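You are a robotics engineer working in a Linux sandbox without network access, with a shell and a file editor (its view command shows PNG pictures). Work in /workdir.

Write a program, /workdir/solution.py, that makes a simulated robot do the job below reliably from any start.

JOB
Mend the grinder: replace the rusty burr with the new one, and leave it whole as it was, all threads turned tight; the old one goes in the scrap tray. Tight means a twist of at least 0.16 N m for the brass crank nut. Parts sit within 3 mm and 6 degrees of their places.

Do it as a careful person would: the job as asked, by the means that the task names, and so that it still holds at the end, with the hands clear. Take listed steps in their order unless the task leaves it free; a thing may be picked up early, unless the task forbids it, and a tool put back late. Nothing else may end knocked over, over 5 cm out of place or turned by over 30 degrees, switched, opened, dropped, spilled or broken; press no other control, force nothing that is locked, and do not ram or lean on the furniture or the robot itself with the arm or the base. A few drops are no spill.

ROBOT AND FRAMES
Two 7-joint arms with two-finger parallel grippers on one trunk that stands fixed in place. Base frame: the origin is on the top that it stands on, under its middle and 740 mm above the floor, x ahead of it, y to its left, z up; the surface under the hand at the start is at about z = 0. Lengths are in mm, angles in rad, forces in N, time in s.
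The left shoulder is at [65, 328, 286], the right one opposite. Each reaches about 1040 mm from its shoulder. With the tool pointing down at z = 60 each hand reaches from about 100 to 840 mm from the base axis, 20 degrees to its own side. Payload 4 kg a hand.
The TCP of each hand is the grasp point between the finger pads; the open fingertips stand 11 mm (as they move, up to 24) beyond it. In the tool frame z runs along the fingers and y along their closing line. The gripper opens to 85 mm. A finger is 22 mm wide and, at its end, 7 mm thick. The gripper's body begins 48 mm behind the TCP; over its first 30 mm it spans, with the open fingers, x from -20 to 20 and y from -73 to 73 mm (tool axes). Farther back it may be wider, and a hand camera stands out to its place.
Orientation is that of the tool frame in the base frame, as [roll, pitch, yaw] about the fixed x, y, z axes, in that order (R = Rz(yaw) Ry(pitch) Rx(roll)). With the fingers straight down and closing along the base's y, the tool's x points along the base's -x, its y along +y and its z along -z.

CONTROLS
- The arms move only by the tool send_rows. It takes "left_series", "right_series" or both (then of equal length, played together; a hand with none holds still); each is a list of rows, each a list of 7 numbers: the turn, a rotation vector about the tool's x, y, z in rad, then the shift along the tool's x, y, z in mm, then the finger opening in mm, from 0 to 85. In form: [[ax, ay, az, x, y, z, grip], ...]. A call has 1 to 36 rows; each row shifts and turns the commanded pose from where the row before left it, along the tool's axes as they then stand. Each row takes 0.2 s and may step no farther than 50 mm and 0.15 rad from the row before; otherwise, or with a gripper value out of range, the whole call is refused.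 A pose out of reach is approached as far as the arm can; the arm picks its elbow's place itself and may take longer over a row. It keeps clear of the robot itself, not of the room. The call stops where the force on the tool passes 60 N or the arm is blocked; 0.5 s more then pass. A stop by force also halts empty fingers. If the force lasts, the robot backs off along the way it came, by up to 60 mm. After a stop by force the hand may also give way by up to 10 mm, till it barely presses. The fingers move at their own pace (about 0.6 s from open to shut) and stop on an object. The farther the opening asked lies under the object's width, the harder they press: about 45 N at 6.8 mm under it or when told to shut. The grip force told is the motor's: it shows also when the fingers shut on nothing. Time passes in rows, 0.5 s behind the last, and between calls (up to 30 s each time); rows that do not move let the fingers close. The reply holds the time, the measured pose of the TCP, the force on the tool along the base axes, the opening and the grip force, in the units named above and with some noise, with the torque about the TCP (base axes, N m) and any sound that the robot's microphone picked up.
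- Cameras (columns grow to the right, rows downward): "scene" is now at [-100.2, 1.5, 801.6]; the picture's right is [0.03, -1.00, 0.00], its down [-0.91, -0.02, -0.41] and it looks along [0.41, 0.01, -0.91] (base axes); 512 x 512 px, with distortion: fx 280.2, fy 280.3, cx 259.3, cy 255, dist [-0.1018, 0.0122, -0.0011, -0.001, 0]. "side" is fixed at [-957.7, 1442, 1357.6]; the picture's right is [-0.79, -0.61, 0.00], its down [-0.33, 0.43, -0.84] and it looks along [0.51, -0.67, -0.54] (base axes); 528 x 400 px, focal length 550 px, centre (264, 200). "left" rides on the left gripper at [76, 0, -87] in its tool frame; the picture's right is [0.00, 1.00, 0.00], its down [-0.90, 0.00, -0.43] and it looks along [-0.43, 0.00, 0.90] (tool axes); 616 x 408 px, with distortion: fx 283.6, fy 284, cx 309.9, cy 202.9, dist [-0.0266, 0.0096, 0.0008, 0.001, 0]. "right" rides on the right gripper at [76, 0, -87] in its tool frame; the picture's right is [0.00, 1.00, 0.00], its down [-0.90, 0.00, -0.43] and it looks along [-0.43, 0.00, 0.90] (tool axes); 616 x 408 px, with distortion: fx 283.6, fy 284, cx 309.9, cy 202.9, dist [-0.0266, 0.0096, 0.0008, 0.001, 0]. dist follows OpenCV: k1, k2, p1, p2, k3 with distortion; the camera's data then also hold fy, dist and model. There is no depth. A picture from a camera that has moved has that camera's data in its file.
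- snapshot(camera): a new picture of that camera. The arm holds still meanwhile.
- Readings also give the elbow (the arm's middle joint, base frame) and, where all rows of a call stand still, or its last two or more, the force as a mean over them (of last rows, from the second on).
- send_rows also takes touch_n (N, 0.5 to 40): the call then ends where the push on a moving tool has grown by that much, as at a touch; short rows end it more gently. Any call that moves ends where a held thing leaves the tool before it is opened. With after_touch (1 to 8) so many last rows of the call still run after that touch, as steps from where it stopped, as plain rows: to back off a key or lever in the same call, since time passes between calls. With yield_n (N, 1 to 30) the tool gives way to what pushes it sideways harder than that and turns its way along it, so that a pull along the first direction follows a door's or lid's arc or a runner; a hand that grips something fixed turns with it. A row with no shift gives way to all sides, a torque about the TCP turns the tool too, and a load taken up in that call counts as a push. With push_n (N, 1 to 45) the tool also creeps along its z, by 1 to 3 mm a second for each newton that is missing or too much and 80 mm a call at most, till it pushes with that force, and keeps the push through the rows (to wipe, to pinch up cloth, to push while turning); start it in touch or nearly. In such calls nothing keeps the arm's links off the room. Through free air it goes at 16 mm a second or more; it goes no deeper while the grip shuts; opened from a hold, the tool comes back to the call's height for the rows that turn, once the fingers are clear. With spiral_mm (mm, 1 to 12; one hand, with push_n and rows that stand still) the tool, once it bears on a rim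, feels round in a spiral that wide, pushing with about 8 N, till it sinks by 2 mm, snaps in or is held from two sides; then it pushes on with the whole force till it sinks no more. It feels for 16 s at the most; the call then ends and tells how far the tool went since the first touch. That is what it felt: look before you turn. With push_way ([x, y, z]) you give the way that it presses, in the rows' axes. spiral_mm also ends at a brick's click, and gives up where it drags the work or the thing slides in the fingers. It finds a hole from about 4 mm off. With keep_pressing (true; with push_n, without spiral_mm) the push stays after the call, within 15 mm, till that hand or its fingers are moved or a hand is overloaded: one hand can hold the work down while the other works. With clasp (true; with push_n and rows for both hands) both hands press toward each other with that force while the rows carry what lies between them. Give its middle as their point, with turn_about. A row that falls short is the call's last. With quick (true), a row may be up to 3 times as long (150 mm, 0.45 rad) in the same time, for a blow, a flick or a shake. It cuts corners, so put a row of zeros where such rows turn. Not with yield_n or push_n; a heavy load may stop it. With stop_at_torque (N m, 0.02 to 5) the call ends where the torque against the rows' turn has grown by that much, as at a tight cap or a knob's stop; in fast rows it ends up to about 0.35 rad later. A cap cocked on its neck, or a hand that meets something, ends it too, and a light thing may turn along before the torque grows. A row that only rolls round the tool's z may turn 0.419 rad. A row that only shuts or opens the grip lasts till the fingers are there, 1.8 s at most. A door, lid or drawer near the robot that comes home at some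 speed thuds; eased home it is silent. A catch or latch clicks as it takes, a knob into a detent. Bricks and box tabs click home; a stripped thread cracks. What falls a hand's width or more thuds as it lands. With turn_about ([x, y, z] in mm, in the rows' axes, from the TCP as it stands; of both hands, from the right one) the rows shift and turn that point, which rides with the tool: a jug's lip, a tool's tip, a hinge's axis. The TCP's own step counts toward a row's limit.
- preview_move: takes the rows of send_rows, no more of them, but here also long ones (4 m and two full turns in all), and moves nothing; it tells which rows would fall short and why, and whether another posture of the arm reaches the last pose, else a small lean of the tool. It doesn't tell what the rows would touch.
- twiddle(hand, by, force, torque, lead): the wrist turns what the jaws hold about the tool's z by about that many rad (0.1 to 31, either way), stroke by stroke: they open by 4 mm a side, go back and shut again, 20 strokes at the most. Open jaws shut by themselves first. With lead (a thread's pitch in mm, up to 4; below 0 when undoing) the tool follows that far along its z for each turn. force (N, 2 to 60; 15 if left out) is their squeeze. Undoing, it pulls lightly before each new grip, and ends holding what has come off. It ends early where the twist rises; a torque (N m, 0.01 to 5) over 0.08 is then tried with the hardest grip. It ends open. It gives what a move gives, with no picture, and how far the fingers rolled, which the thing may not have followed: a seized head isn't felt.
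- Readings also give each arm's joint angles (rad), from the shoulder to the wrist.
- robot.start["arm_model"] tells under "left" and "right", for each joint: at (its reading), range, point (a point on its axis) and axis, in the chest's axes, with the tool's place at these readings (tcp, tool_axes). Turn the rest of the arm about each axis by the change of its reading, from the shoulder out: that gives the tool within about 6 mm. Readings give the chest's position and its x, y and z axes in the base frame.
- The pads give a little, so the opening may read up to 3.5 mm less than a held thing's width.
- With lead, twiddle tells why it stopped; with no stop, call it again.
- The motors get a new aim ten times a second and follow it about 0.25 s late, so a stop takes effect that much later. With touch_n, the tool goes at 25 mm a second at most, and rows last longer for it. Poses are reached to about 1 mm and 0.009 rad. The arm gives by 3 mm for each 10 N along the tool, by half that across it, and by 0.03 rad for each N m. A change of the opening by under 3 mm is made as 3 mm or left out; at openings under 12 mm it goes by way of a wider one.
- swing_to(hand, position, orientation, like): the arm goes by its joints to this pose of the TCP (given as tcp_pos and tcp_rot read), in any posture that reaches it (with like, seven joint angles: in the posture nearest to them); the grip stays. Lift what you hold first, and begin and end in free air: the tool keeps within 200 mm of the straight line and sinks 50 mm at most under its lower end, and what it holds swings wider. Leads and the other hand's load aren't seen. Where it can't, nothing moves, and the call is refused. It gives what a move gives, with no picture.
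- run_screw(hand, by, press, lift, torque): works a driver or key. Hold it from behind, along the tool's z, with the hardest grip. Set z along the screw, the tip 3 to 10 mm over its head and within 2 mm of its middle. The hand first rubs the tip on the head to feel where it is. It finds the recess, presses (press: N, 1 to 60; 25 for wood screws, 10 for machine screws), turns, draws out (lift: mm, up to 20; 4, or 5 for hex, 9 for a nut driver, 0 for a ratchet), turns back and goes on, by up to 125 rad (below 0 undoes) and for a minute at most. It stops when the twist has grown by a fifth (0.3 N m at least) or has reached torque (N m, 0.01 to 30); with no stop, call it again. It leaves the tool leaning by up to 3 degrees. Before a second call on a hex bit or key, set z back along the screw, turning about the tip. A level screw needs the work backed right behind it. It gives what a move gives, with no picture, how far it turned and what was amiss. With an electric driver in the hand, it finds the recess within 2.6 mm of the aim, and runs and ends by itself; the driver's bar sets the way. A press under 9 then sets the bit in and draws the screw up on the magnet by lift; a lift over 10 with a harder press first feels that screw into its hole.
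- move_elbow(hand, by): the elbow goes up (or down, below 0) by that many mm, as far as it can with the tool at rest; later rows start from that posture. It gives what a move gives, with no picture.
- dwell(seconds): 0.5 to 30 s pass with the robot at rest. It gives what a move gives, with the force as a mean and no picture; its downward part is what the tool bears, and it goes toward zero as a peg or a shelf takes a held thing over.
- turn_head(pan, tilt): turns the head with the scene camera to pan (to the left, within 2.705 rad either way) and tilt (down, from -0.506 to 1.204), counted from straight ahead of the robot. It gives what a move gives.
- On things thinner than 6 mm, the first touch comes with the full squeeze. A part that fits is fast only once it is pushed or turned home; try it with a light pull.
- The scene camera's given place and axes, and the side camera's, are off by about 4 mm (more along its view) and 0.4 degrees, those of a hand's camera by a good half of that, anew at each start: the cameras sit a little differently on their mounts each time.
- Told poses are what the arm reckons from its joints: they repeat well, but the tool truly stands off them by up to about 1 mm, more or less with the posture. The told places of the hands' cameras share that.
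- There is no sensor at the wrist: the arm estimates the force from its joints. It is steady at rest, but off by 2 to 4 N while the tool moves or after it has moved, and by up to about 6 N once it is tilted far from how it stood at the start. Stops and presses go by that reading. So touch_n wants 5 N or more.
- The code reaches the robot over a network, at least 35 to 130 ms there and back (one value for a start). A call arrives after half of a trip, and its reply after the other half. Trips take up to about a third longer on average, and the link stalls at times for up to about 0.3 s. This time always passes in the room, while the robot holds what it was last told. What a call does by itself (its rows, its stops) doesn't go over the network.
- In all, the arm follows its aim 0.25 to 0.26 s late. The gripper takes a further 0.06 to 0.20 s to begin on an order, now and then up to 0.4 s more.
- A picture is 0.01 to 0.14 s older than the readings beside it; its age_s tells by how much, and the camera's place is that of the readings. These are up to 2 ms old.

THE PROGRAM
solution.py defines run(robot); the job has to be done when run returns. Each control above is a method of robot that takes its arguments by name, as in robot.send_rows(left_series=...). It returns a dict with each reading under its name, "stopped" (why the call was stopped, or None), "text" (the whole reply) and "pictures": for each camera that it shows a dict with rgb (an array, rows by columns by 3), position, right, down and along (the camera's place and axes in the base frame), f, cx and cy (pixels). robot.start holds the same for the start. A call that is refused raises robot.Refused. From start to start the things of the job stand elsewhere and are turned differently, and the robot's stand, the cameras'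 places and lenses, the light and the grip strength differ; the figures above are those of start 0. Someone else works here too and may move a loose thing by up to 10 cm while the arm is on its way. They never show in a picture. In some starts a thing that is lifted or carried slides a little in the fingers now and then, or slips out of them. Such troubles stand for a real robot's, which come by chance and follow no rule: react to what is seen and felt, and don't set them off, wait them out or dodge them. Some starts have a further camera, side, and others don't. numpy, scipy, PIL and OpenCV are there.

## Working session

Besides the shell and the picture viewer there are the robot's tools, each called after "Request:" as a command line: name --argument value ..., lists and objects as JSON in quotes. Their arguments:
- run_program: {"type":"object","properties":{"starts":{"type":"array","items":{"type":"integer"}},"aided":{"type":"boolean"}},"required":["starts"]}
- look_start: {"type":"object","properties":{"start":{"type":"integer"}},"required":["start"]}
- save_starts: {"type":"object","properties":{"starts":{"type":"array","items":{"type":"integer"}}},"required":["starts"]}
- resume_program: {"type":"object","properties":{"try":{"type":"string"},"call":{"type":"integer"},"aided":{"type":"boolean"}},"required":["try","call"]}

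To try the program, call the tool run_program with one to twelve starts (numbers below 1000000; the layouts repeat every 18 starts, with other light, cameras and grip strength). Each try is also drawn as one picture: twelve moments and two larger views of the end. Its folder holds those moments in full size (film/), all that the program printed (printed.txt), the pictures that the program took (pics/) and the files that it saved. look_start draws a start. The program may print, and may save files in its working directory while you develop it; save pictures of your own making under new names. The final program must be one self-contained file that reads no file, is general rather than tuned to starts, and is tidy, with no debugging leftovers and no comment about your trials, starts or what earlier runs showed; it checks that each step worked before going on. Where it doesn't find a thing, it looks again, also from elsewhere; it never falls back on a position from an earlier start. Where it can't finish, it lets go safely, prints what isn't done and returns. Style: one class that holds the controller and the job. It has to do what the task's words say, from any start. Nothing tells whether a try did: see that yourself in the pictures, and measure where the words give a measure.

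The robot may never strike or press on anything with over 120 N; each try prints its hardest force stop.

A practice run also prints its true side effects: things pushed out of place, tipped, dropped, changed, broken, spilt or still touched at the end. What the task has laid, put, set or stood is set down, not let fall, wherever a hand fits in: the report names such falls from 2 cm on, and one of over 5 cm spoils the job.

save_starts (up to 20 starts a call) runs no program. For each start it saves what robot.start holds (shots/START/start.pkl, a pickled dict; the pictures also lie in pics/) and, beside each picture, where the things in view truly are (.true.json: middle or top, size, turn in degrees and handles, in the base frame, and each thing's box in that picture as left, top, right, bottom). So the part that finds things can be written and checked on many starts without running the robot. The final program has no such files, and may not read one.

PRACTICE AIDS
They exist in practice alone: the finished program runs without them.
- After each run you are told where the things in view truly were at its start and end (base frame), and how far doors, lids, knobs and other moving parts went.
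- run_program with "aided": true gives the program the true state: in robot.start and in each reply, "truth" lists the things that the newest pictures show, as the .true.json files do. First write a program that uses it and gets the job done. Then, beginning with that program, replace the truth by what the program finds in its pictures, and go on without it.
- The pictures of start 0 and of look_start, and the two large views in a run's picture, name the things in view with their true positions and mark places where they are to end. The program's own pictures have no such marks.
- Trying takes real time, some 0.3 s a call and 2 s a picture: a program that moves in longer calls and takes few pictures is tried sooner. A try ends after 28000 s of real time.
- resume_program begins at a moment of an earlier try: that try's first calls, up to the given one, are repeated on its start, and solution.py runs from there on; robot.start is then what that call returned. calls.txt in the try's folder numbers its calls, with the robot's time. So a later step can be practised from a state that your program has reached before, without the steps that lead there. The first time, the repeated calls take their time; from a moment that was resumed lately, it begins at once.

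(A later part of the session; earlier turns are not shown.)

```bash
cd /workdir && ls && wc -l src/*.py && ls runs | tail -8 && for s in 0 1 10 15; do echo "== $s"; tail -25 runs/019_start$s/log.txt | cut -c1-260; done
```

```text
build.sh
dev
pics
runs
shots
solution.py
src
start0
  196 src/find.py
   34 src/geom.py
   65 src/head.py
  284 src/job.py
   57 src/models.py
  193 src/motion.py
    4 src/tail.py
  222 src/vision.py
 1055 total
015_start1
016_start1
017_start1
018_start1
019_start0
019_start1
019_start10
019_start15
== 0
  31.7   > locate body
  31.7    refine body share 0.93 [186.9  81.5  -4.1] tilt 0.0 est-true [ 2.9 -2.5 -4.1] tilt 0
  31.7    refine body share 0.98 [186.8  81.5  -4.1] tilt 0.0 est-true [ 2.8 -2.5 -4.1] tilt 0
  31.7    = True
  31.7   > travel
  39.4    #13 send_ro 33 [185.7  83.7 230.9] w 85.1 F [0.5 0.8 1.1] q [ 0.4  1.3 -2.3  2.1  0.9  2.1  3.1] ez 389  left hand out of reach, approached as far as the arm can: row 22 (row 22: joint 6, 7 at its end (1 is at the shoulder); short by 1.0 mm and 0.087
  39.4    !! RAISED Setback the arm fell short of its aim
  39.4  > recover
  40.5   #14 send_ro 2 15 [183.7  83.9 239.3] w 85.1 F [-0.2 -0.5 -0.5] q [ 0.4  1.3 -2.3  2.1  0.9  2.1  3.1] ez 397  
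  40.5  > calibrate
  40.5   > search body
  40.5    > overlook
  40.5     > travel
  41.4      #15 send_ro 12 [183.7  83.9 239.1] w 85.1 F [-0.4 -0.6 -0.6] q [ 0.4  1.3 -2.3  2.1  0.9  2.1  3.1] ez 397  left hand out of reach, approached as far as the arm can: row 1 (row 1: joint 6, 7 at its end (1 is at the shoulder); short by 31.0 mm and 0
  41.4      !! RAISED Setback the arm fell short of its aim
  41.4  > recover
  42.1   #16 send_ro 1 15 [183.8  84.1 240.4] w 85.1 F [-0.8 -0.9 -1.2] q [ 0.4  1.3 -2.3  2.1  0.9  2.1  3.1] ez 399  
  42.1  > calibrate
  42.1   > search body
  42.1    > overlook
  42.1     > travel
  43.0      #17 send_ro 12 [181.9  85.2 249.4] w 85.1 F [ 1.5  1.  -0.6] q [ 0.4  1.3 -2.3  2.1  0.9  2.1  3.1] ez 408  left hand out of reach, approached as far as the arm can: row 1 (row 1: joint 6, 7 at its end (1 is at the shoulder); short by 21.0 mm and 0
  43.0      !! RAISED Setback the arm fell short of its aim
  43.0  > recover
  43.8   #18 send_ro 1 15 [181.9  85.2 249.1] w 85.1 F [ 1.5  0.9 -0.6] q [ 0.4  1.3 -2.3  2.1  0.9  2.1  3.1] ez 408  
== 1
   9.6    = ['leaflet', 'body', 'tray', 'new burr']
   9.6  > calibrate
   9.6   > search body
   9.6    > overlook
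   9.6     > travel
  12.8      #5 send_ro 10 [ 455.5 -122.2  511.1] w 85.2 F [ 0.9  0.4 -0.9] q [ 0.5  0.4  0.1  0.7 -0.   2.1  0.2] ez 672  right hand out of reach, approached as far as the arm can: row 9 (row 9: joint 6 at its end (1 is at the shoulder); short by 5.0 mm and 0.
  12.8      !! RAISED Setback the arm fell short of its aim
  12.8  > recover
  13.5   #6 send_ro 1 15 [ 455.4 -122.6  511. ] w 85.2 F [ 0.5  0.6 -1.4] q [ 0.5  0.4  0.1  0.7 -0.   2.1  0.2] ez 673  
  13.5  > calibrate
  13.5   > search body
  13.5    > overlook
  13.5     > travel
  14.5      #7 send_ro 3 [ 458.7 -116.5  511. ] w 85.2 F [ 1.  -0.1 -0.8] q [ 0.5  0.4  0.1  0.7 -0.   2.1  0.2] ez 669  right hand out of reach, approached as far as the arm can: row 2 (row 2: joint 6 at its end (1 is at the shoulder); short by 8.0 mm and 0.0
  14.5      !! RAISED Setback the arm fell short of its aim
  14.5  > recover
  15.3   #8 send_ro 1 15 [ 458.7 -116.7  510.9] w 85.2 F [ 1.  -0.1 -0.8] q [ 0.5  0.4  0.1  0.7 -0.   2.1  0.2] ez 669  
  15.3  > calibrate
  15.3   > search body
  15.3    > overlook
  15.3     > travel
  16.2      #9 send_ro 2 [ 461.8 -112.7  510.5] w 85.2 F [ 0.2 -0.9 -0.2] q [ 0.5  0.4  0.1  0.6 -0.   2.1  0.1] ez 667  right hand out of reach, approached as far as the arm can: row 2 (row 2: joint 6 at its end (1 is at the shoulder); short by 18.0 mm and 0.
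  16.2      !! RAISED Setback the arm fell short of its aim
  16.2  > recover
  17.0   #10 send_ro 1 15 [ 461.7 -112.8  510.6] w 85.2 F [ 0.2 -0.9 -0.2] q [ 0.5  0.4  0.1  0.6 -0.   2.1  0.1] ez 669  
== 10
   8.7    = ['leaflet', 'body', 'tray', 'new burr']
   8.7  > calibrate
   8.7   > search body
   8.7    > overlook
   8.7     > travel
  13.0      #5 send_ro 13 [ 662.5 -188.9  510.9] w 85.1 F [-1.7  1.5 -0.2] q [ 0.2  0.8  0.1  0.  -0.1  2.   0.1] ez 587  right hand out of reach, approached as far as the arm can: row 13 (row 13: joint 4, 6 at its end (1 is at the shoulder); short by 29.0 mm 
  13.0      !! RAISED Setback the arm fell short of its aim
  13.0  > recover
  13.7   #6 send_ro 1 15 [ 662.6 -188.8  510.5] w 85.1 F [-1.3  1.6 -0.1] q [ 0.2  0.8  0.1  0.  -0.1  2.   0.1] ez 587  
  13.7  > calibrate
  13.7   > search body
  13.7    > overlook
  13.7     > travel
  14.7      #7 send_ro 3 [ 662.5 -188.8  510.7] w 85.1 F [-1.4  1.8 -0.2] q [ 0.2  0.8  0.1  0.  -0.1  2.   0.1] ez 587  right hand out of reach, approached as far as the arm can: row 2 (row 2: joint 4, 6 at its end (1 is at the shoulder); short by 15.0 mm and
  14.7      !! RAISED Setback the arm fell short of its aim
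  14.7  > recover
  15.5   #8 send_ro 1 15 [ 662.5 -188.8  510.6] w 85.1 F [-1.5  1.6 -0.3] q [ 0.2  0.8  0.1  0.  -0.1  2.   0.1] ez 587  
  15.5  > calibrate
  15.5   > search body
  15.5    > overlook
  15.5     > travel
  16.5      #9 send_ro 3 [ 663.3 -188.9  510.6] w 85.1 F [-0.9  1.6 -0.1] q [ 0.2  0.8  0.1  0.  -0.1  2.   0.1] ez 586  right hand out of reach, approached as far as the arm can: row 2 (row 2: joint 4 at its end (1 is at the shoulder); short by 15.0 mm and 0.
  16.5      !! RAISED Setback the arm fell short of its aim
  16.5  > recover
  17.2   #10 send_ro 1 15 [ 663.2 -188.9  510.7] w 85.1 F [-1.1  1.5  0.1] q [ 0.2  0.8  0.1  0.  -0.1  2.   0.1] ez 586  
== 15
   8.4    = ['leaflet', 'body', 'tray', 'new burr']
   8.4  > calibrate
   8.4   > search body
   8.4    > overlook
   8.4     > travel
  12.3      #5 send_ro 11 [488.2 205.2 508.7] w 85.2 F [-0.6  0.5  0.6] q [ 0.3  0.4 -0.   0.7  0.   2.1  0.7] ez 671  left hand out of reach, approached as far as the arm can: row 7 (row 7: joint 6 at its end (1 is at the shoulder); short by 15.0 mm and 0.07 
  12.3      !! RAISED Setback the arm fell short of its aim
  12.3  > recover
  13.1   #6 send_ro 1 15 [488.  205.2 509. ] w 85.2 F [-0.6  0.5  0.7] q [ 0.3  0.4 -0.   0.7  0.   2.1  0.7] ez 671  
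  13.1  > calibrate
  13.1   > search body
  13.1    > overlook
  13.1     > travel
  14.1      #7 send_ro 6 [494.6 200.6 508.6] w 85.2 F [ 0.  -1.3 -0.1] q [ 0.3  0.4 -0.1  0.7  0.   2.1  0.6] ez 668  left hand out of reach, approached as far as the arm can: row 2 (row 2: joint 6 at its end (1 is at the shoulder); short by 18.0 mm and 0.087 
  14.1      !! RAISED Setback the arm fell short of its aim
  14.1  > recover
  14.9   #8 send_ro 1 15 [495.  200.8 508.4] w 85.2 F [ 0.  -1.1 -0.4] q [ 0.3  0.4 -0.1  0.7  0.   2.1  0.6] ez 668  
  14.9  > calibrate
  14.9   > search body
  14.9    > overlook
  14.9     > travel
  15.9      #9 send_ro 6 [501.5 196.9 508.7] w 85.2 F [ 0.5 -0.8 -0.3] q [ 0.3  0.4 -0.1  0.6  0.   2.1  0.6] ez 666  left hand out of reach, approached as far as the arm can: row 2 (row 2: joint 6 at its end (1 is at the shoulder); short by 18.0 mm and 0.087 
  15.9      !! RAISED Setback the arm fell short of its aim
  15.9  > recover
  16.7   #10 send_ro 1 15 [501.6 197.4 508.3] w 85.2 F [ 0.6 -0.5  0. ] q [ 0.3  0.4 -0.1  0.6  0.   2.1  0.6] ez 665  
```

```bash
cd /workdir && cat src/head.py src/geom.py src/models.py
```

```text
"""Replace the rusty burr of a spice grinder with the new one, and put the grinder together again.

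Lengths are in mm and angles in rad. A pose is a 4 x 4 matrix in the base frame; the origin of a
thing lies on its axis, at its foot.
"""
from types import SimpleNamespace

import cv2
import numpy as np
from numpy.linalg import inv, norm
from scipy.optimize import least_squares
from scipy.spatial import ConvexHull
from scipy.spatial.transform import Rotation


UP = np.array([0.0, 0.0, 1.0])
DOWN = np.diag([-1.0, 1.0, -1.0, 1.0])


class Mender:
    """The controller and the job."""

    class Setback(Exception):
        """A step went wrong, but may be tried again."""

    class Failed(Exception):
        """The job cannot go on."""

    UPPER_ARM, FOREARM, HAND = 420.8, 314.3, 309.6
    REST = [0.15, 0.0, 0.0, 1.2, 0.0, 1.94, 1.57]
    SHAFT_TOP, PITCH, TIGHT = 172.0, 1.25, 0.16
    SAG = 0.07

    # The height of each part's foot on the grinder, and the height where it first has to fit.
    SEAT = {'old burr': 75.0, 'new burr': 75.0, 'hopper': 72.0, 'crank': 145.0, 'nut': 158.0}
    ENTRY = {'new burr': 172.0, 'hopper': 88.0, 'crank': 172.0, 'nut': 172.0}

    # The hand leans to take a burr, as the shaft would meet its palm.
    BURR_GRIP = SimpleNamespace(lean=0.675, tcp=(5.3, 0, 29.5), wide=62, shut=36, width=43.6)
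    GRIPS = {
        'nut': SimpleNamespace(lean=0.0, tcp=(0, 0, 25.5), wide=50, shut=20, width=29.6),
        'crank': SimpleNamespace(lean=0.0, tcp=(25.5, 0, 25.0), wide=34, shut=0, width=13.0),
        'hopper': SimpleNamespace(lean=0.0, tcp=(0, 0, 67.0), wide=80, shut=51, width=58.0),
        'old burr': BURR_GRIP, 'new burr': BURR_GRIP,
    }

    # Balls that cover the hand and its cameras: x, y, z in the tool frame, and radius.
    HAND_BALLS = np.array([
        [0, 30, 5, 16], [0, -30, 5, 16], [0, 50, -35, 24], [0, -50, -35, 24], [0, 42, -65, 30], [0, -42, -65, 30],
        [0, 0, -95, 45], [0, 0, -145, 48], [0, 0, -200, 48], [0, 0, -255, 52], [0, 0, -310, 58],
        [80, 0, -95, 28], [60, 25, -165, 32], [60, -25, -165, 32]], float)

    def __init__(self, robot):
        self.robot = robot
        self.readings = dict(robot.start)
        self.shapes = self.build_shapes()
        self.hand = self.shoulder = self.aim = None
        self.opening = 85.0
        self.mount = np.eye(4)
        self.wood = self.table = self.bare = self.inland = None
        self.at = {}
        self.fitted = ['old burr', 'hopper', 'crank', 'nut']
        self.crank_yaw = None
        self.held = self.hold = None

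    # ------------------------------------------------------------------ geometry

    @staticmethod
    def pose(place=(0, 0, 0), turn=(0, 0, 0)):
        matrix = np.eye(4)
        matrix[:3, :3] = Rotation.from_rotvec(turn).as_matrix()
        matrix[:3, 3] = place
        return matrix

    @staticmethod
    def apply(pose, points):
        return np.asarray(points, float) @ pose[:3, :3].T + pose[:3, 3]

    @staticmethod
    def yaw_of(pose):
        return np.arctan2(pose[1, 0], pose[0, 0])

    @staticmethod
    def wrap(angle):
        return (angle + np.pi) % (2 * np.pi) - np.pi

    @staticmethod
    def ring(radius, z, x=0.0, y=0.0, count=48):
        angle = np.arange(count) * 2 * np.pi / count
        return np.column_stack([x + radius * np.cos(angle), y + radius * np.sin(angle), np.full(count, z)])

    @staticmethod
    def grid(*axes):
        return np.stack(np.meshgrid(*axes, indexing='ij'), -1).reshape(-1, len(axes)).astype(float)

    @staticmethod
    def ramp(value, zero, one):
        return np.clip((value - zero) / (one - zero), 0, 1)

    def build_shapes(self):
        """Each thing as convex solids, closed lines on its upper faces, and probes of its colours."""
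        ring, grid = self.ring, self.grid

        def lathe(*profile, x=0.0):
            return np.vstack([ring(radius, z, x) for radius, z in profile])

        def rounded(half_x, half_y, radius, z):
            corner = ring(radius, z, count=24)
            return corner + np.sign(corner.round(6)) * [half_x - radius, half_y - radius, 0]

        def shape(solids, lines, probes, halo=None, turns=1, period=2 * np.pi, more=()):
            bulk = solids + list(more)
            return SimpleNamespace(solids=solids, lines=lines, probes=probes, halo=halo, bulk=bulk,
                                   faces=[np.unique(ConvexHull(solid).equations.round(3), axis=0) for solid in bulk],
                                   yaws=np.arange(turns) * period / turns)

        def on_page(along, up):
            points = grid(along, up)
            return np.column_stack([points[:, 0], 150 * points[:, 1] - 96, 265 * points[:, 1]])

        burr = [lathe((21.5, 0), (22, 0.6), (22, 12.5), (11, 22))], [ring(5.5, 21.5)]
        return {
            'body': shape(
                [grid([-60, 60], [-60, 60], [66, 70.7])],
                [ring(3.35, 74.4, x, y, 16) for x, y in grid([-48, 48], [-48, 48])],
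                [('dark', ring(54, 72, count=16)), ('dark', ring(42, 72, count=12))], (50, 135), 30, np.pi / 2,
                [np.vstack([grid([-68, 68], [-68, 68], [0, 14]), grid([-60, 60], [-60, 60], [72])]),
                 lathe((5, 72), (5, self.SHAFT_TOP))]),
            'nut': shape(
                [lathe((14.6, 5.1), (15.1, 5.7), (15.1, 14.4), (14.6, 15))], [ring(4.55, 14.8)],
                [('brass', ring(8, 10, count=10))], (10, 24)),
            'crank': shape(
                [lathe((11.5, 0.5), (11.5, 12.7)), grid([8, 72], [-6.5, 6.5], [0.5, 5]),
                 lathe((7, 10), (12, 17), (12, 32), (10.5, 36.5), (7, 39.3), (3, 40), x=72.5)], [ring(4.6, 12.7)],
                [('dark', ring(7, 8, count=8)), ('brass', ring(6, 28, 72, count=8)),
                 ('dark', grid(np.arange(14, 40, 5), [-3, 3], [5])), ('no dark', ring(23, 6, count=12)[2:11])], turns=48),
            'hopper': shape(
                [lathe((26.4, 0.3), (26.4, 22), (19, 36)), lathe((19, 40), (29, 54.5), (29.1, 66))], [ring(25.9, 66)],
                [('copper', np.vstack([ring(16, z, count=8) for z in (15, 33, 52)]))], (33, 54)),
            'new burr': shape(*burr, [('steel', ring(14, 13, count=12))], (11, 34)),
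            'old burr': shape(*burr, [('rust', ring(14, 13, count=12))], (11, 34)),
            'tray': shape(
                [np.vstack([rounded(62, 47, 10, 0), rounded(65, 50, 12, 20)])], [],
                [('red', ring(38, 10, count=12)), ('red', grid(np.linspace(-56, 56, 5), np.linspace(-41, 41, 4), [14])),
                 ('no red', np.vstack([grid([-76, 76], [-40, 0, 40], [11]), grid([-52, 0, 52], [-61, 61], [11])]))],
                turns=12, period=np.pi),
            'leaflet': shape(
                [np.vstack([grid([-210, 210], [-96, 96], [0]), grid([-210, 210], [54], [265])])], [],
                [('no wood', ring(60, 30, count=8)), ('paper', on_page(np.linspace(-195, 195, 9), np.linspace(0.06, 0.94, 6))),
                 ('no paper', np.vstack([on_page([-235, 235], np.linspace(0.1, 0.9, 5)),
                                         on_page(np.linspace(-190, 190, 7), [-0.07, 1.08])])),
                 ('no wood', grid(np.linspace(-200, 200, 5), np.linspace(-85, 85, 4), [0])),
                 ('no paper', grid(np.linspace(-200, 200, 9), [-118], [0]))], turns=36),
            'idle hand': shape([grid([-95, 95], [-80, 80], [-330, 15])], [], []),
        }
```

```bash
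cd /workdir && cat src/vision.py src/motion.py
```

```text
    # ------------------------------------------------------------------ pictures

    def develop(self, picture, tool=None, opening=None):
        """A picture with its camera, its gradients and how much each pixel looks like each material."""
        rgb = picture['rgb'].astype(np.float32)
        soft = cv2.GaussianBlur(rgb, (0, 0), 0.8)
        camera = self.pose(picture['position'])
        camera[:3, :3] = np.column_stack([picture['right'], picture['down'], picture['along']])
        view = SimpleNamespace(
            told=camera, camera=camera if tool is None else camera @ self.mount, tool=tool,
            focal=np.array([picture['f'], picture.get('fy', picture['f'])]),
            middle=np.array([picture['cx'], picture['cy']]) - 0.5, lens=picture.get('dist', np.zeros(5)),
            slopes=[cv2.Sobel(soft, cv2.CV_32F, *order) / 8 for order in ((1, 0), (0, 1))],
            clear=np.ones(rgb.shape[:2], np.float32))
        if tool is not None:
            for finger in self.fingers(opening):
                self.paint(view, view.clear, self.apply(tool, finger), 0)
            view.clear = cv2.erode(view.clear, np.ones((7, 7)))
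        level = np.log(soft + 8)
        tone = np.dstack([level[..., 1], level[..., 0] - level[..., 1], level[..., 2] - level[..., 1]])
        if self.wood is None:
            ahead = self.grid(np.arange(150, 650, 10), np.arange(-250, 250, 10), [0])
            self.wood = np.median(self.pick(tone, self.project(view, ahead)), 0)
        wood, pixels = self.wood, tone[::3, ::3].reshape(-1, 3)
        for width in (0.13, 0.09, 0.06):
            alike = pixels[(np.abs(pixels - wood) < [0.7, width, 1.3 * width]).all(1)]
            wood = np.median(alike, 0) if len(alike) > 300 else wood
        view.maps = self.materials(*np.moveaxis(tone - wood, -1, 0))
        return view

    def materials(self, light, red, blue):
        """Likeness to each material, from brightness and colour relative to the table's wood."""
        ramp = self.ramp
        grey = ramp(blue - red, 0.12, 0.22) * ramp(red, 0.06, 0)
        maps = {
            'wood': ramp(np.abs(red), 0.1, 0.06) * ramp(np.abs(blue), 0.15, 0.1) * ramp(light, -0.8, -0.6),
            'dark': ramp(light, -0.45, -0.7) * ramp(red, 0.25, 0.1),
            'steel': grey * ramp(light, -0.75, -0.5),
            'brass': ramp(blue, -0.09, -0.18) * ramp(red, 0.3, 0.2) * ramp(light, -0.9, -0.6),
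            'copper': ramp(red, 0.12, 0.22) * ramp(blue, 0.14, 0.06),
            'rust': ramp(red, 0.15, 0.28) * ramp(blue, 0.06, -0.02),
            'red': ramp(red, 0.25, 0.42) * ramp(blue, -0.08, 0),
            'paper': grey * ramp(blue, 0.1, 0.15) * ramp(light, -0.4, -0.2),
        }
        return {**maps, **{'no ' + name: 1 - image for name, image in maps.items()}}

    def fingers(self, opening):
        """Both fingers with their links, as solids in the tool frame."""
        gap, tip = opening / 2, self.fingertip(opening)
        finger = np.vstack([self.grid([-11, 11], [gap, gap + 8], [tip]), self.grid([-11, 11], [gap], [tip - 38]),
                            self.grid([-14, 14], [gap + 22], [tip - 30])])
        links = np.vstack([self.grid([-20, 20], [gap + 3, gap + 28], [tip - 45]), self.grid([-20, 20], [12, 73], [-62])])
        return [solid * [1, side, 1] for solid in (finger, links) for side in (1, -1)]

    @staticmethod
    def fingertip(opening):
        """How far the fingertips stand beyond the TCP."""
        return np.sqrt(57.15 ** 2 - (opening / 2 - 5.9) ** 2) - 33.15

    @staticmethod
    def project(view, points):
        local = (points - view.camera[:3, 3]) @ view.camera[:3, :3]
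        depth = np.maximum(local[..., 2], 1.0)
        x, y = np.clip(local[..., 0] / depth, -4, 4), np.clip(local[..., 1] / depth, -4, 4)
        k1, k2, p1, p2, k3 = view.lens
        r2 = x * x + y * y
        gain = 1 + r2 * (k1 + r2 * (k2 + r2 * k3))
        bent = np.stack([x * gain + 2 * p1 * x * y + p2 * (r2 + 2 * x * x),
                         y * gain + 2 * p2 * x * y + p1 * (r2 + 2 * y * y)], -1)
        return bent * view.focal + view.middle

    @staticmethod
    def pick(image, pixels):
        """The image's values at the nearest pixels, zero outside it."""
        column, row = np.moveaxis(np.rint(pixels).astype(int), -1, 0)
        inside = (column >= 0) & (column < image.shape[1]) & (row >= 0) & (row < image.shape[0])
        values = image[row * inside, column * inside]
        values[~inside] = 0
        return values

    def paint(self, view, image, solid, value):
        pixels = np.clip(self.project(view, solid), -2000, 2000)
        cv2.fillConvexPoly(image, cv2.convexHull(np.rint(pixels).astype(np.int32)), value)

    def mask(self, view, names, moved=np.eye(4)):
        """Where the view is hidden neither by the fingers nor by these things."""
        clear = np.ones_like(view.clear)
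        for name in names:
            for solid in self.shapes[name].bulk:
                self.paint(view, clear, self.apply(moved @ self.at[name], solid), 0)
        return view.clear * cv2.erode(clear, np.ones((5, 5)))

    def likeness(self, view, name, places, yaw, clear, first=None):
        """How well the colours fit a thing that stands at each of the places, from 0 to 1."""
        shape, turn = self.shapes[name], self.pose(turn=yaw * UP)
        probes = shape.probes + [(material, points + self.SEAT[part] * UP) for part in ('hopper', 'nut')
                                 if name == 'body' and part in self.fitted for material, points in self.shapes[part].probes]
        groups = [(view.maps[material], places[:, None] + self.apply(turn, points)) for material, points in probes]
        if shape.halo:
            height, radius = shape.halo
            middles = places + height * UP
            ray = middles - view.camera[:3, 3]
            ray /= norm(ray, axis=1, keepdims=True)
            across = np.cross(ray, view.camera[:3, 0])
            across /= norm(across, axis=1, keepdims=True)
            around = self.ring(radius, 0, count=16)[:, :2] @ np.stack([across, np.cross(ray, across)], 1)
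            groups.append((view.maps['no ' + shape.probes[0][0]], middles[:, None] + around))
        score = 1.0
        for image, points in groups[:first]:
            pixels = self.project(view, points)
            seen = self.pick(clear, pixels)
            score = score * (self.pick(image, pixels) * seen).sum(1) / np.maximum(seen.sum(1), 0.7 * seen.shape[1])
        return score

    def spot(self, view, name, places, step, clear):
        """The most likely pose of a thing among the places, by its colours, and how well they fit."""
        places = places[self.likeness(view, name, places, 0.0, clear, first=1) > 0.25]
        if not len(places):
            return np.eye(4), 0.0
        yaws = self.shapes[name].yaws if name != 'body' else np.zeros(1)
        spread = yaws[1] if len(yaws) > 1 else 0.0
        for _ in range(3):
            scores = np.array([self.likeness(view, name, places, yaw, clear) for yaw in yaws])
            turn, place = np.unravel_index(scores.argmax(), scores.shape)
            good = (scores[turn] >= 0.98 * scores.max()) & (norm(places - places[place], axis=1) < 4 * step)
            best, yaw = places[good].mean(0), yaws[turn]
            step, spread = step / 2, spread / 2
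            places = best + self.grid(np.arange(-4, 5), np.arange(-4, 5), [0]) * step
            yaws = np.unique(yaw + spread * np.arange(-2, 3))
        return self.pose(best, yaw * UP), scores.max()

    def outline(self, view, name, pose, clear):
        """Points on a thing's visible edges, in its own frame, and the edges' normals in the picture."""
        shape = self.shapes[name]
        hulls = []
        for solid in shape.solids:
            pixels = self.project(view, self.apply(pose, solid)).astype(np.float32)
            order = cv2.convexHull(pixels, returnPoints=False)[:, 0]
            hulls.append((solid[order], pixels[order]))
        from_above = (view.camera[:3, 3] - pose[:3, 3]) @ pose[:3, 2] > 0
        loops = [corners for corners, _ in hulls] + shape.lines * int(from_above)
        points, normals = [], []
        for index, corners in enumerate(loops):
            corners = np.vstack([corners, corners[:1]])
            pixels = self.project(view, self.apply(pose, corners))
            run = np.r_[0, np.cumsum(norm(np.diff(pixels, axis=0), axis=1))]
            marks = np.linspace(0, run[-1], int(np.clip(run[-1] / 4, 16, 60)), endpoint=False) + 0.3
            before, here, after = (np.column_stack([np.interp(marks + shift, run, axis) for axis in corners.T])
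                                   for shift in (-0.3, 0, 0.3))
            pixels = self.project(view, self.apply(pose, here))
            along = self.project(view, self.apply(pose, after)) - self.project(view, self.apply(pose, before))
            keep = self.pick(clear, pixels) > 0
            for other, (_, hull) in enumerate(hulls):
                if index < len(hulls) and other != index:
                    keep &= [cv2.pointPolygonTest(hull, tuple(pixel), True) < -1.5 for pixel in pixels]
            points.append(here[keep])
            normals.append((along[:, ::-1] * [1, -1] / (norm(along, axis=1, keepdims=True) + 1e-9))[keep])
        return np.vstack(points), np.vstack(normals)

    @staticmethod
    def contrast(view, pixels, normals):
        """The strength of edges with these normals at these pixels (points by trials by 2)."""
        gx, gy = (cv2.remap(slope, pixels.astype(np.float32), None, cv2.INTER_CUBIC) for slope in view.slopes)
        nx, ny = normals[:, 0, None, None], normals[:, 1, None, None]
        across, along = norm(gx * nx + gy * ny, axis=-1), norm(gx * ny - gy * nx, axis=-1)
        return np.maximum(across - 0.5 * along, 0)

    def shift_onto_edges(self, view, name, poses, reach, clear):
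        """The pose, among these shifted level by up to reach, whose outline best lies on edges."""
        steps = np.linspace(-reach, reach, 2 * int(min(reach / 0.7, 14)) + 1)
        shifts = self.grid(steps, steps, [0])
        best = (0.0, poses[0])
        for pose in poses:
            points, normals = self.outline(view, name, pose, clear)
            if len(points) >= 12:
                strength = self.contrast(view, self.project(view, self.apply(pose, points)[:, None] + shifts), normals)
                support = (strength / (strength + 8)).mean(0)
                if support.max() > best[0]:
                    best = (support.max(), self.pose(shifts[support.argmax()]) @ pose)
        return best[1]

    def edges(self, view, name, pose, width, clear):
        """The edges found within width pixels of a thing's outline: points, normals, pixels, weights."""
        points, normals = self.outline(view, name, pose, clear)
        if not len(points):
            return points, normals, normals, np.zeros(0)
        offsets = np.arange(-width, width + 0.01, 0.25)
        pixels = self.project(view, self.apply(pose, points))
        strength = self.contrast(view, pixels[:, None] + normals[:, None] * offsets[:, None], normals)
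        peaks = strength * (strength >= np.roll(strength, 1, 1)) * (strength >= np.roll(strength, -1, 1))
        peaks[:, [0, -1]] = 0
        best = (peaks * np.exp(-(offsets / width) ** 2)).argmax(1)
        peak = peaks[np.arange(len(points)), best]
        return points, normals, pixels + normals * offsets[best, None], self.ramp(peak, 2, 8)

    def fit(self, sightings, spread, arrange):
        """Fit parameters, with priors of this spread, so that outlines lie on the pictures' edges.

        sightings lists (view, name, mask); arrange(x) gives the pose for each of them.
        Returns the parameters and, for each sighting, the share of its outline that lies on an edge.
        """
        spread = np.array(spread, float)
        x = np.zeros(len(spread))

        def misses(x):
            return [((self.project(view, self.apply(pose, points)) - pixels) * normals).sum(1)
                    for (view, _, _), pose, (points, normals, pixels, _) in zip(sightings, arrange(x * spread), found)]

        for width, scale in ((4, 1.2), (3, 0.7), (2, 0.45), (2, 0.35)):
            found = [self.edges(view, name, pose, width, clear) for (view, name, clear), pose in zip(sightings, arrange(x * spread))]
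            weights = np.concatenate([each[3] for each in found])
            for _ in range(3):
                trust = np.sqrt(weights / (1 + (np.concatenate(misses(x)) / scale) ** 2))
                x = least_squares(lambda x: np.r_[np.concatenate(misses(x)) * trust, x], x, max_nfev=3).x
        shares = [(each[3] * (np.abs(miss) < 0.9)).sum() / max(len(miss), 24) for miss, each in zip(misses(x), found)]
        return x * spread, shares

    def refine(self, view, name, pose, spread, clear):
        """A thing's pose from its edges; spread bounds its shifts and turns along and about its own axes."""
        x, shares = self.fit([(view, name, clear)], spread, lambda x: [pose @ self.pose(x[:3], x[3:])])
        return pose @ self.pose(x[:3], x[3:]), shares[0]

    # ------------------------------------------------------------------ the arm

    def call(self, control, **arguments):
        reply = getattr(self.robot, control)(**arguments)
        self.readings.update(reply)
        return reply

    def reading(self, name):
        return np.array(self.readings[f'{self.hand}_{name}'], float)

    def tool(self, hand=None):
        hand = hand or self.hand
        turn = Rotation.from_euler('xyz', self.readings[hand + '_tcp_rot']).as_rotvec()
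        return self.pose(self.readings[hand + '_tcp_pos'], turn)

    def chain(self, hand, angles):
        """The joints' places and the tool's pose at these joint angles."""
        model = self.robot.start['arm_model'][hand]
        frame = self.pose(self.readings['chest position'])
        frame[:3, :3] = np.transpose(self.readings['chest axes'])
        joints = []
        for point, axis, angle in zip(np.array(model['point']), np.array(model['axis']), np.subtract(angles, model['at'])):
            joints.append(self.apply(frame, point))
            frame = frame @ self.pose(point, axis / norm(axis) * angle) @ self.pose(-point)
        tool = self.pose(model['tcp'])
        tool[:3, :3] = np.transpose(model['tool_axes'])
        return joints, frame @ tool

    def rest(self, hand):
        """Swing an arm, elbow up, to where it hides little of the table."""
        goal = self.chain(hand, self.REST)[1]
        for _ in range(2):
            try:
                self.call('swing_to', hand=hand, position=goal[:3, 3].tolist(), like=self.REST,
                          orientation=Rotation.from_matrix(goal[:3, :3]).as_euler('xyz').tolist())
                break
            except self.robot.Refused:
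                self.call('move_elbow', hand=hand, by=200)
        if hand == self.hand:
            self.aim = self.tool()

    @staticmethod
    def between(start, goal):
        """The turn and the shift, in start's own axes, that lead to goal."""
        step = inv(start) @ goal
        return Rotation.from_matrix(step[:3, :3]).as_rotvec(), step[:3, 3]

    def follow(self, path, step=30.0, **options):
        """Move the tool through these poses. Returns whether it was stopped on the way."""
        rows, poses, here = [], [], self.aim
        for goal in path:
            start, (turn, shift) = here, self.between(here, goal)
            count = int(np.ceil(max(norm(shift) / step, norm(turn) / 0.145, 1)))
            for share in np.arange(1, count + 1) / count:
                poses.append(start @ self.pose(shift * share, turn * share))
                rows.append(np.r_[(*self.between(here, poses[-1]), self.opening)].tolist())
                here = poses[-1]
        for first in range(0, len(rows), 36):
            reply = self.call('send_rows', **{self.hand + '_series': rows[first:first + 36]}, **options)
            goal = poses[:first + 36][-1]
            turn, shift = self.between(goal, self.tool())
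            short = norm(shift) > 6 or norm(turn) > 0.05
            self.aim = self.tool() if reply['stopped'] or short else goal @ self.pose(shift / 2, turn / 2)
            self.check_width()
            if reply['stopped']:
                return True
            if short:
                raise self.Setback('the arm fell short of its aim')
        return False

    def move(self, path, step=30.0, **options):
        if self.follow(path, step, **options):
            raise self.Setback('the hand met something on its way')

    def raised(self, pose, by):
        return self.pose(by * UP) @ pose

    def jaws(self, opening):
        self.opening = float(opening)
        self.call('send_rows', **{self.hand + '_series': [[0.0] * 6 + [self.opening]]})

    def check_width(self):
        if self.held and self.reading('gripper_width') < self.GRIPS[self.held].width - 4.5:
            name, self.held = self.held, None
            self.at[name] = self.pose((self.tool() @ self.hold)[:3, 3] * [1, 1, 0])
            raise self.Setback(f'the {name} is not in the fingers')
        if self.held:
            self.at[self.held] = self.tool() @ self.hold

    def centre(self, goal, point):
        """Go to a tool pose until this point of the tool, by the readings, is over its aim."""
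        for _ in range(5):
            self.move([goal], 6.0)
            if norm((self.apply(self.tool(), point) - self.apply(goal, point))[:2]) < 0.35:
                break

    # ------------------------------------------------------------------ planning

    def posture(self, tools):
        """For tool poses taken with the elbow up: their strain, the wrist's roll, the elbows and wrists."""
        wrists = tools[:, :3, 3] - self.HAND * tools[:, :3, 2]
        span = norm(wrists - self.shoulder, axis=1, keepdims=True)
        line = (wrists - self.shoulder) / span
        above = UP - line * line[:, 2:]
        above /= norm(above, axis=1, keepdims=True)
        along = np.clip((self.UPPER_ARM ** 2 - self.FOREARM ** 2 + span ** 2) / (2 * span), 0, self.UPPER_ARM)
        elbows = self.shoulder + along * line + np.sqrt(self.UPPER_ARM ** 2 - along ** 2) * above
        forearm = (wrists - elbows) / norm(wrists - elbows, axis=1, keepdims=True)
        local = np.einsum('nij,ni->nj', tools[:, :3, :3], forearm)
        bend = np.arccos(np.clip(local[:, 2], -1, 1))
        under = (np.cross(np.cross(above, line), forearm) * tools[:, :3, 2]).sum(1)
        excess = [(span[:, 0] - 690) / 15, (320 - span[:, 0]) / 25, (0.65 - bend) / 0.12, (bend - 1.8) / 0.08, (0.15 - under) / 0.12]
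        return (np.maximum(excess, 0) ** 2).sum(0), np.arctan2(local[:, 1], local[:, 0]), elbows, wrists

    def distance(self, points, skip=()):
        """About how far the points are from the nearest known thing."""
        nearest = np.full(points.shape[:-1], 1000.0)
        for name, pose in self.at.items():
            if name not in skip and name != self.held:
                local = self.apply(inv(pose), points)
                for faces in self.shapes[name].faces:
                    nearest = np.minimum(nearest, (local @ faces[:, :3].T + faces[:, 3]).max(-1))
        return nearest

    def crowding(self, tools, skip=(), load=True):
        """A cost for each tool pose that grows as the hand, the forearm or the load come near a thing."""
        balls = self.HAND_BALLS
        if self.held and load:
            corners = self.apply(self.hold, np.vstack([solid[::6] for solid in self.shapes[self.held].bulk]))
            balls = np.vstack([balls, np.column_stack([corners, np.full(len(corners), 3.0)])])
        _, _, elbows, wrists = self.posture(tools)
        points = np.einsum('nij,bj->nbi', tools[:, :3, :3], balls[:, :3]) + tools[:, None, :3, 3]
        forearm = wrists[:, None] + (elbows - wrists)[:, None] * np.array([[0.3], [0.6], [1.0]])
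        gap = (self.distance(np.concatenate([points, forearm], 1), skip) - np.r_[balls[:, 3], 55, 55, 60]).min(1)
        return (np.maximum(35 - gap, 0) / 10) ** 2

    def unease(self, tools, skip=()):
        """How poorly each tool pose suits for work: strain, roll, crowding, and a wrist beyond the table."""
        strain, roll, _, wrists = self.posture(tools)
        beyond = [max(0, 60 - cv2.pointPolygonTest(self.table, (x, y), True)) / 60 for x, y, _ in wrists]
        return strain + 0.25 * roll ** 2 + self.crowding(tools, skip, load=False) + np.square(beyond)

    def best_yaw(self, place, hold, rise, skip=(), extra=None):
        """The upright pose at a place whose tool pose, hold in its frame, suits best there and rise above."""
        yaws = np.arange(36) * np.pi / 18
        poses = np.array([self.pose(place, yaw * UP) for yaw in yaws])
        cost = self.unease(poses @ hold, skip) + self.unease(self.raised(poses @ hold, rise), skip)
        if extra:
            cost += extra(yaws)
        return poses[cost.argmin()]

    def split(self, tool):
        """A tool's attitude as a yaw about the vertical, followed by a lean about a level axis."""
        axis = np.cross(-UP, tool[:3, 2])
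        lean = axis / max(norm(axis), 1e-9) * np.arctan2(norm(axis), -tool[2, 2])
        return self.yaw_of(self.pose(turn=-lean) @ tool @ DOWN), lean

    def travel(self, goal):
        """Go up, across and down to a tool pose, as high and as much way round as suits best."""
        start = self.aim
        (yaw, lean), (end_yaw, end_lean) = self.split(start), self.split(goal)
        lowest = max(start[2, 3], goal[2, 3])
        rolled = self.reading('joint angles')[6]
        routes = []
        for sweep in self.wrap(end_yaw - yaw) + 2 * np.pi * np.arange(-1, 2):
            shares = np.linspace(0, 1, 2 + int(max(norm(goal[:2, 3] - start[:2, 3]) / 30, abs(sweep) / 0.14,
                                                   norm(end_lean - lean) / 0.1)))
            level = np.array([self.pose((start[:3, 3] + share * (goal[:3, 3] - start[:3, 3])) * [1, 1, 0],
                                        lean + share * (end_lean - lean))
                              @ self.pose(turn=(yaw + share * sweep) * UP) @ DOWN for share in shares])
            for height in [lowest] + [z for z in (140, 190, 240, 270, 300, 350, 400) if z > lowest]:
                across = self.raised(level, height)
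                strain, roll, _, _ = self.posture(across)
                roll = np.unwrap(roll)
                roll += 2 * np.pi * np.round((rolled - roll[0]) / (2 * np.pi))
                outward = 0.12 * np.sign(self.shoulder[1])
                wound = max(np.abs(roll[1:] + outward).max() - max(np.pi, abs(roll[0] + outward)), 0)
                cost = strain.max() + 2 * self.crowding(across).max() + 300 * wound + height / 200 + abs(sweep) / 10
                routes.append((cost, across))
        across = min(routes, key=lambda route: route[0])[1]
        self.move(list(across), 32.0)
        self.mind_elbow()
        if across[-1][2, 3] > goal[2, 3] + 1:
            self.move([goal], 10.0, touch_n=12)

    def mind_elbow(self):
        _, roll, elbows, _ = self.posture(self.tool()[None])
        sunk = elbows[0, 2] - self.reading('elbow')[2]
        if sunk > 60 and abs(roll[0]) < 2.4:
            self.call('move_elbow', hand=self.hand, by=float(sunk))
            self.aim = self.tool()
            self.check_width()
```

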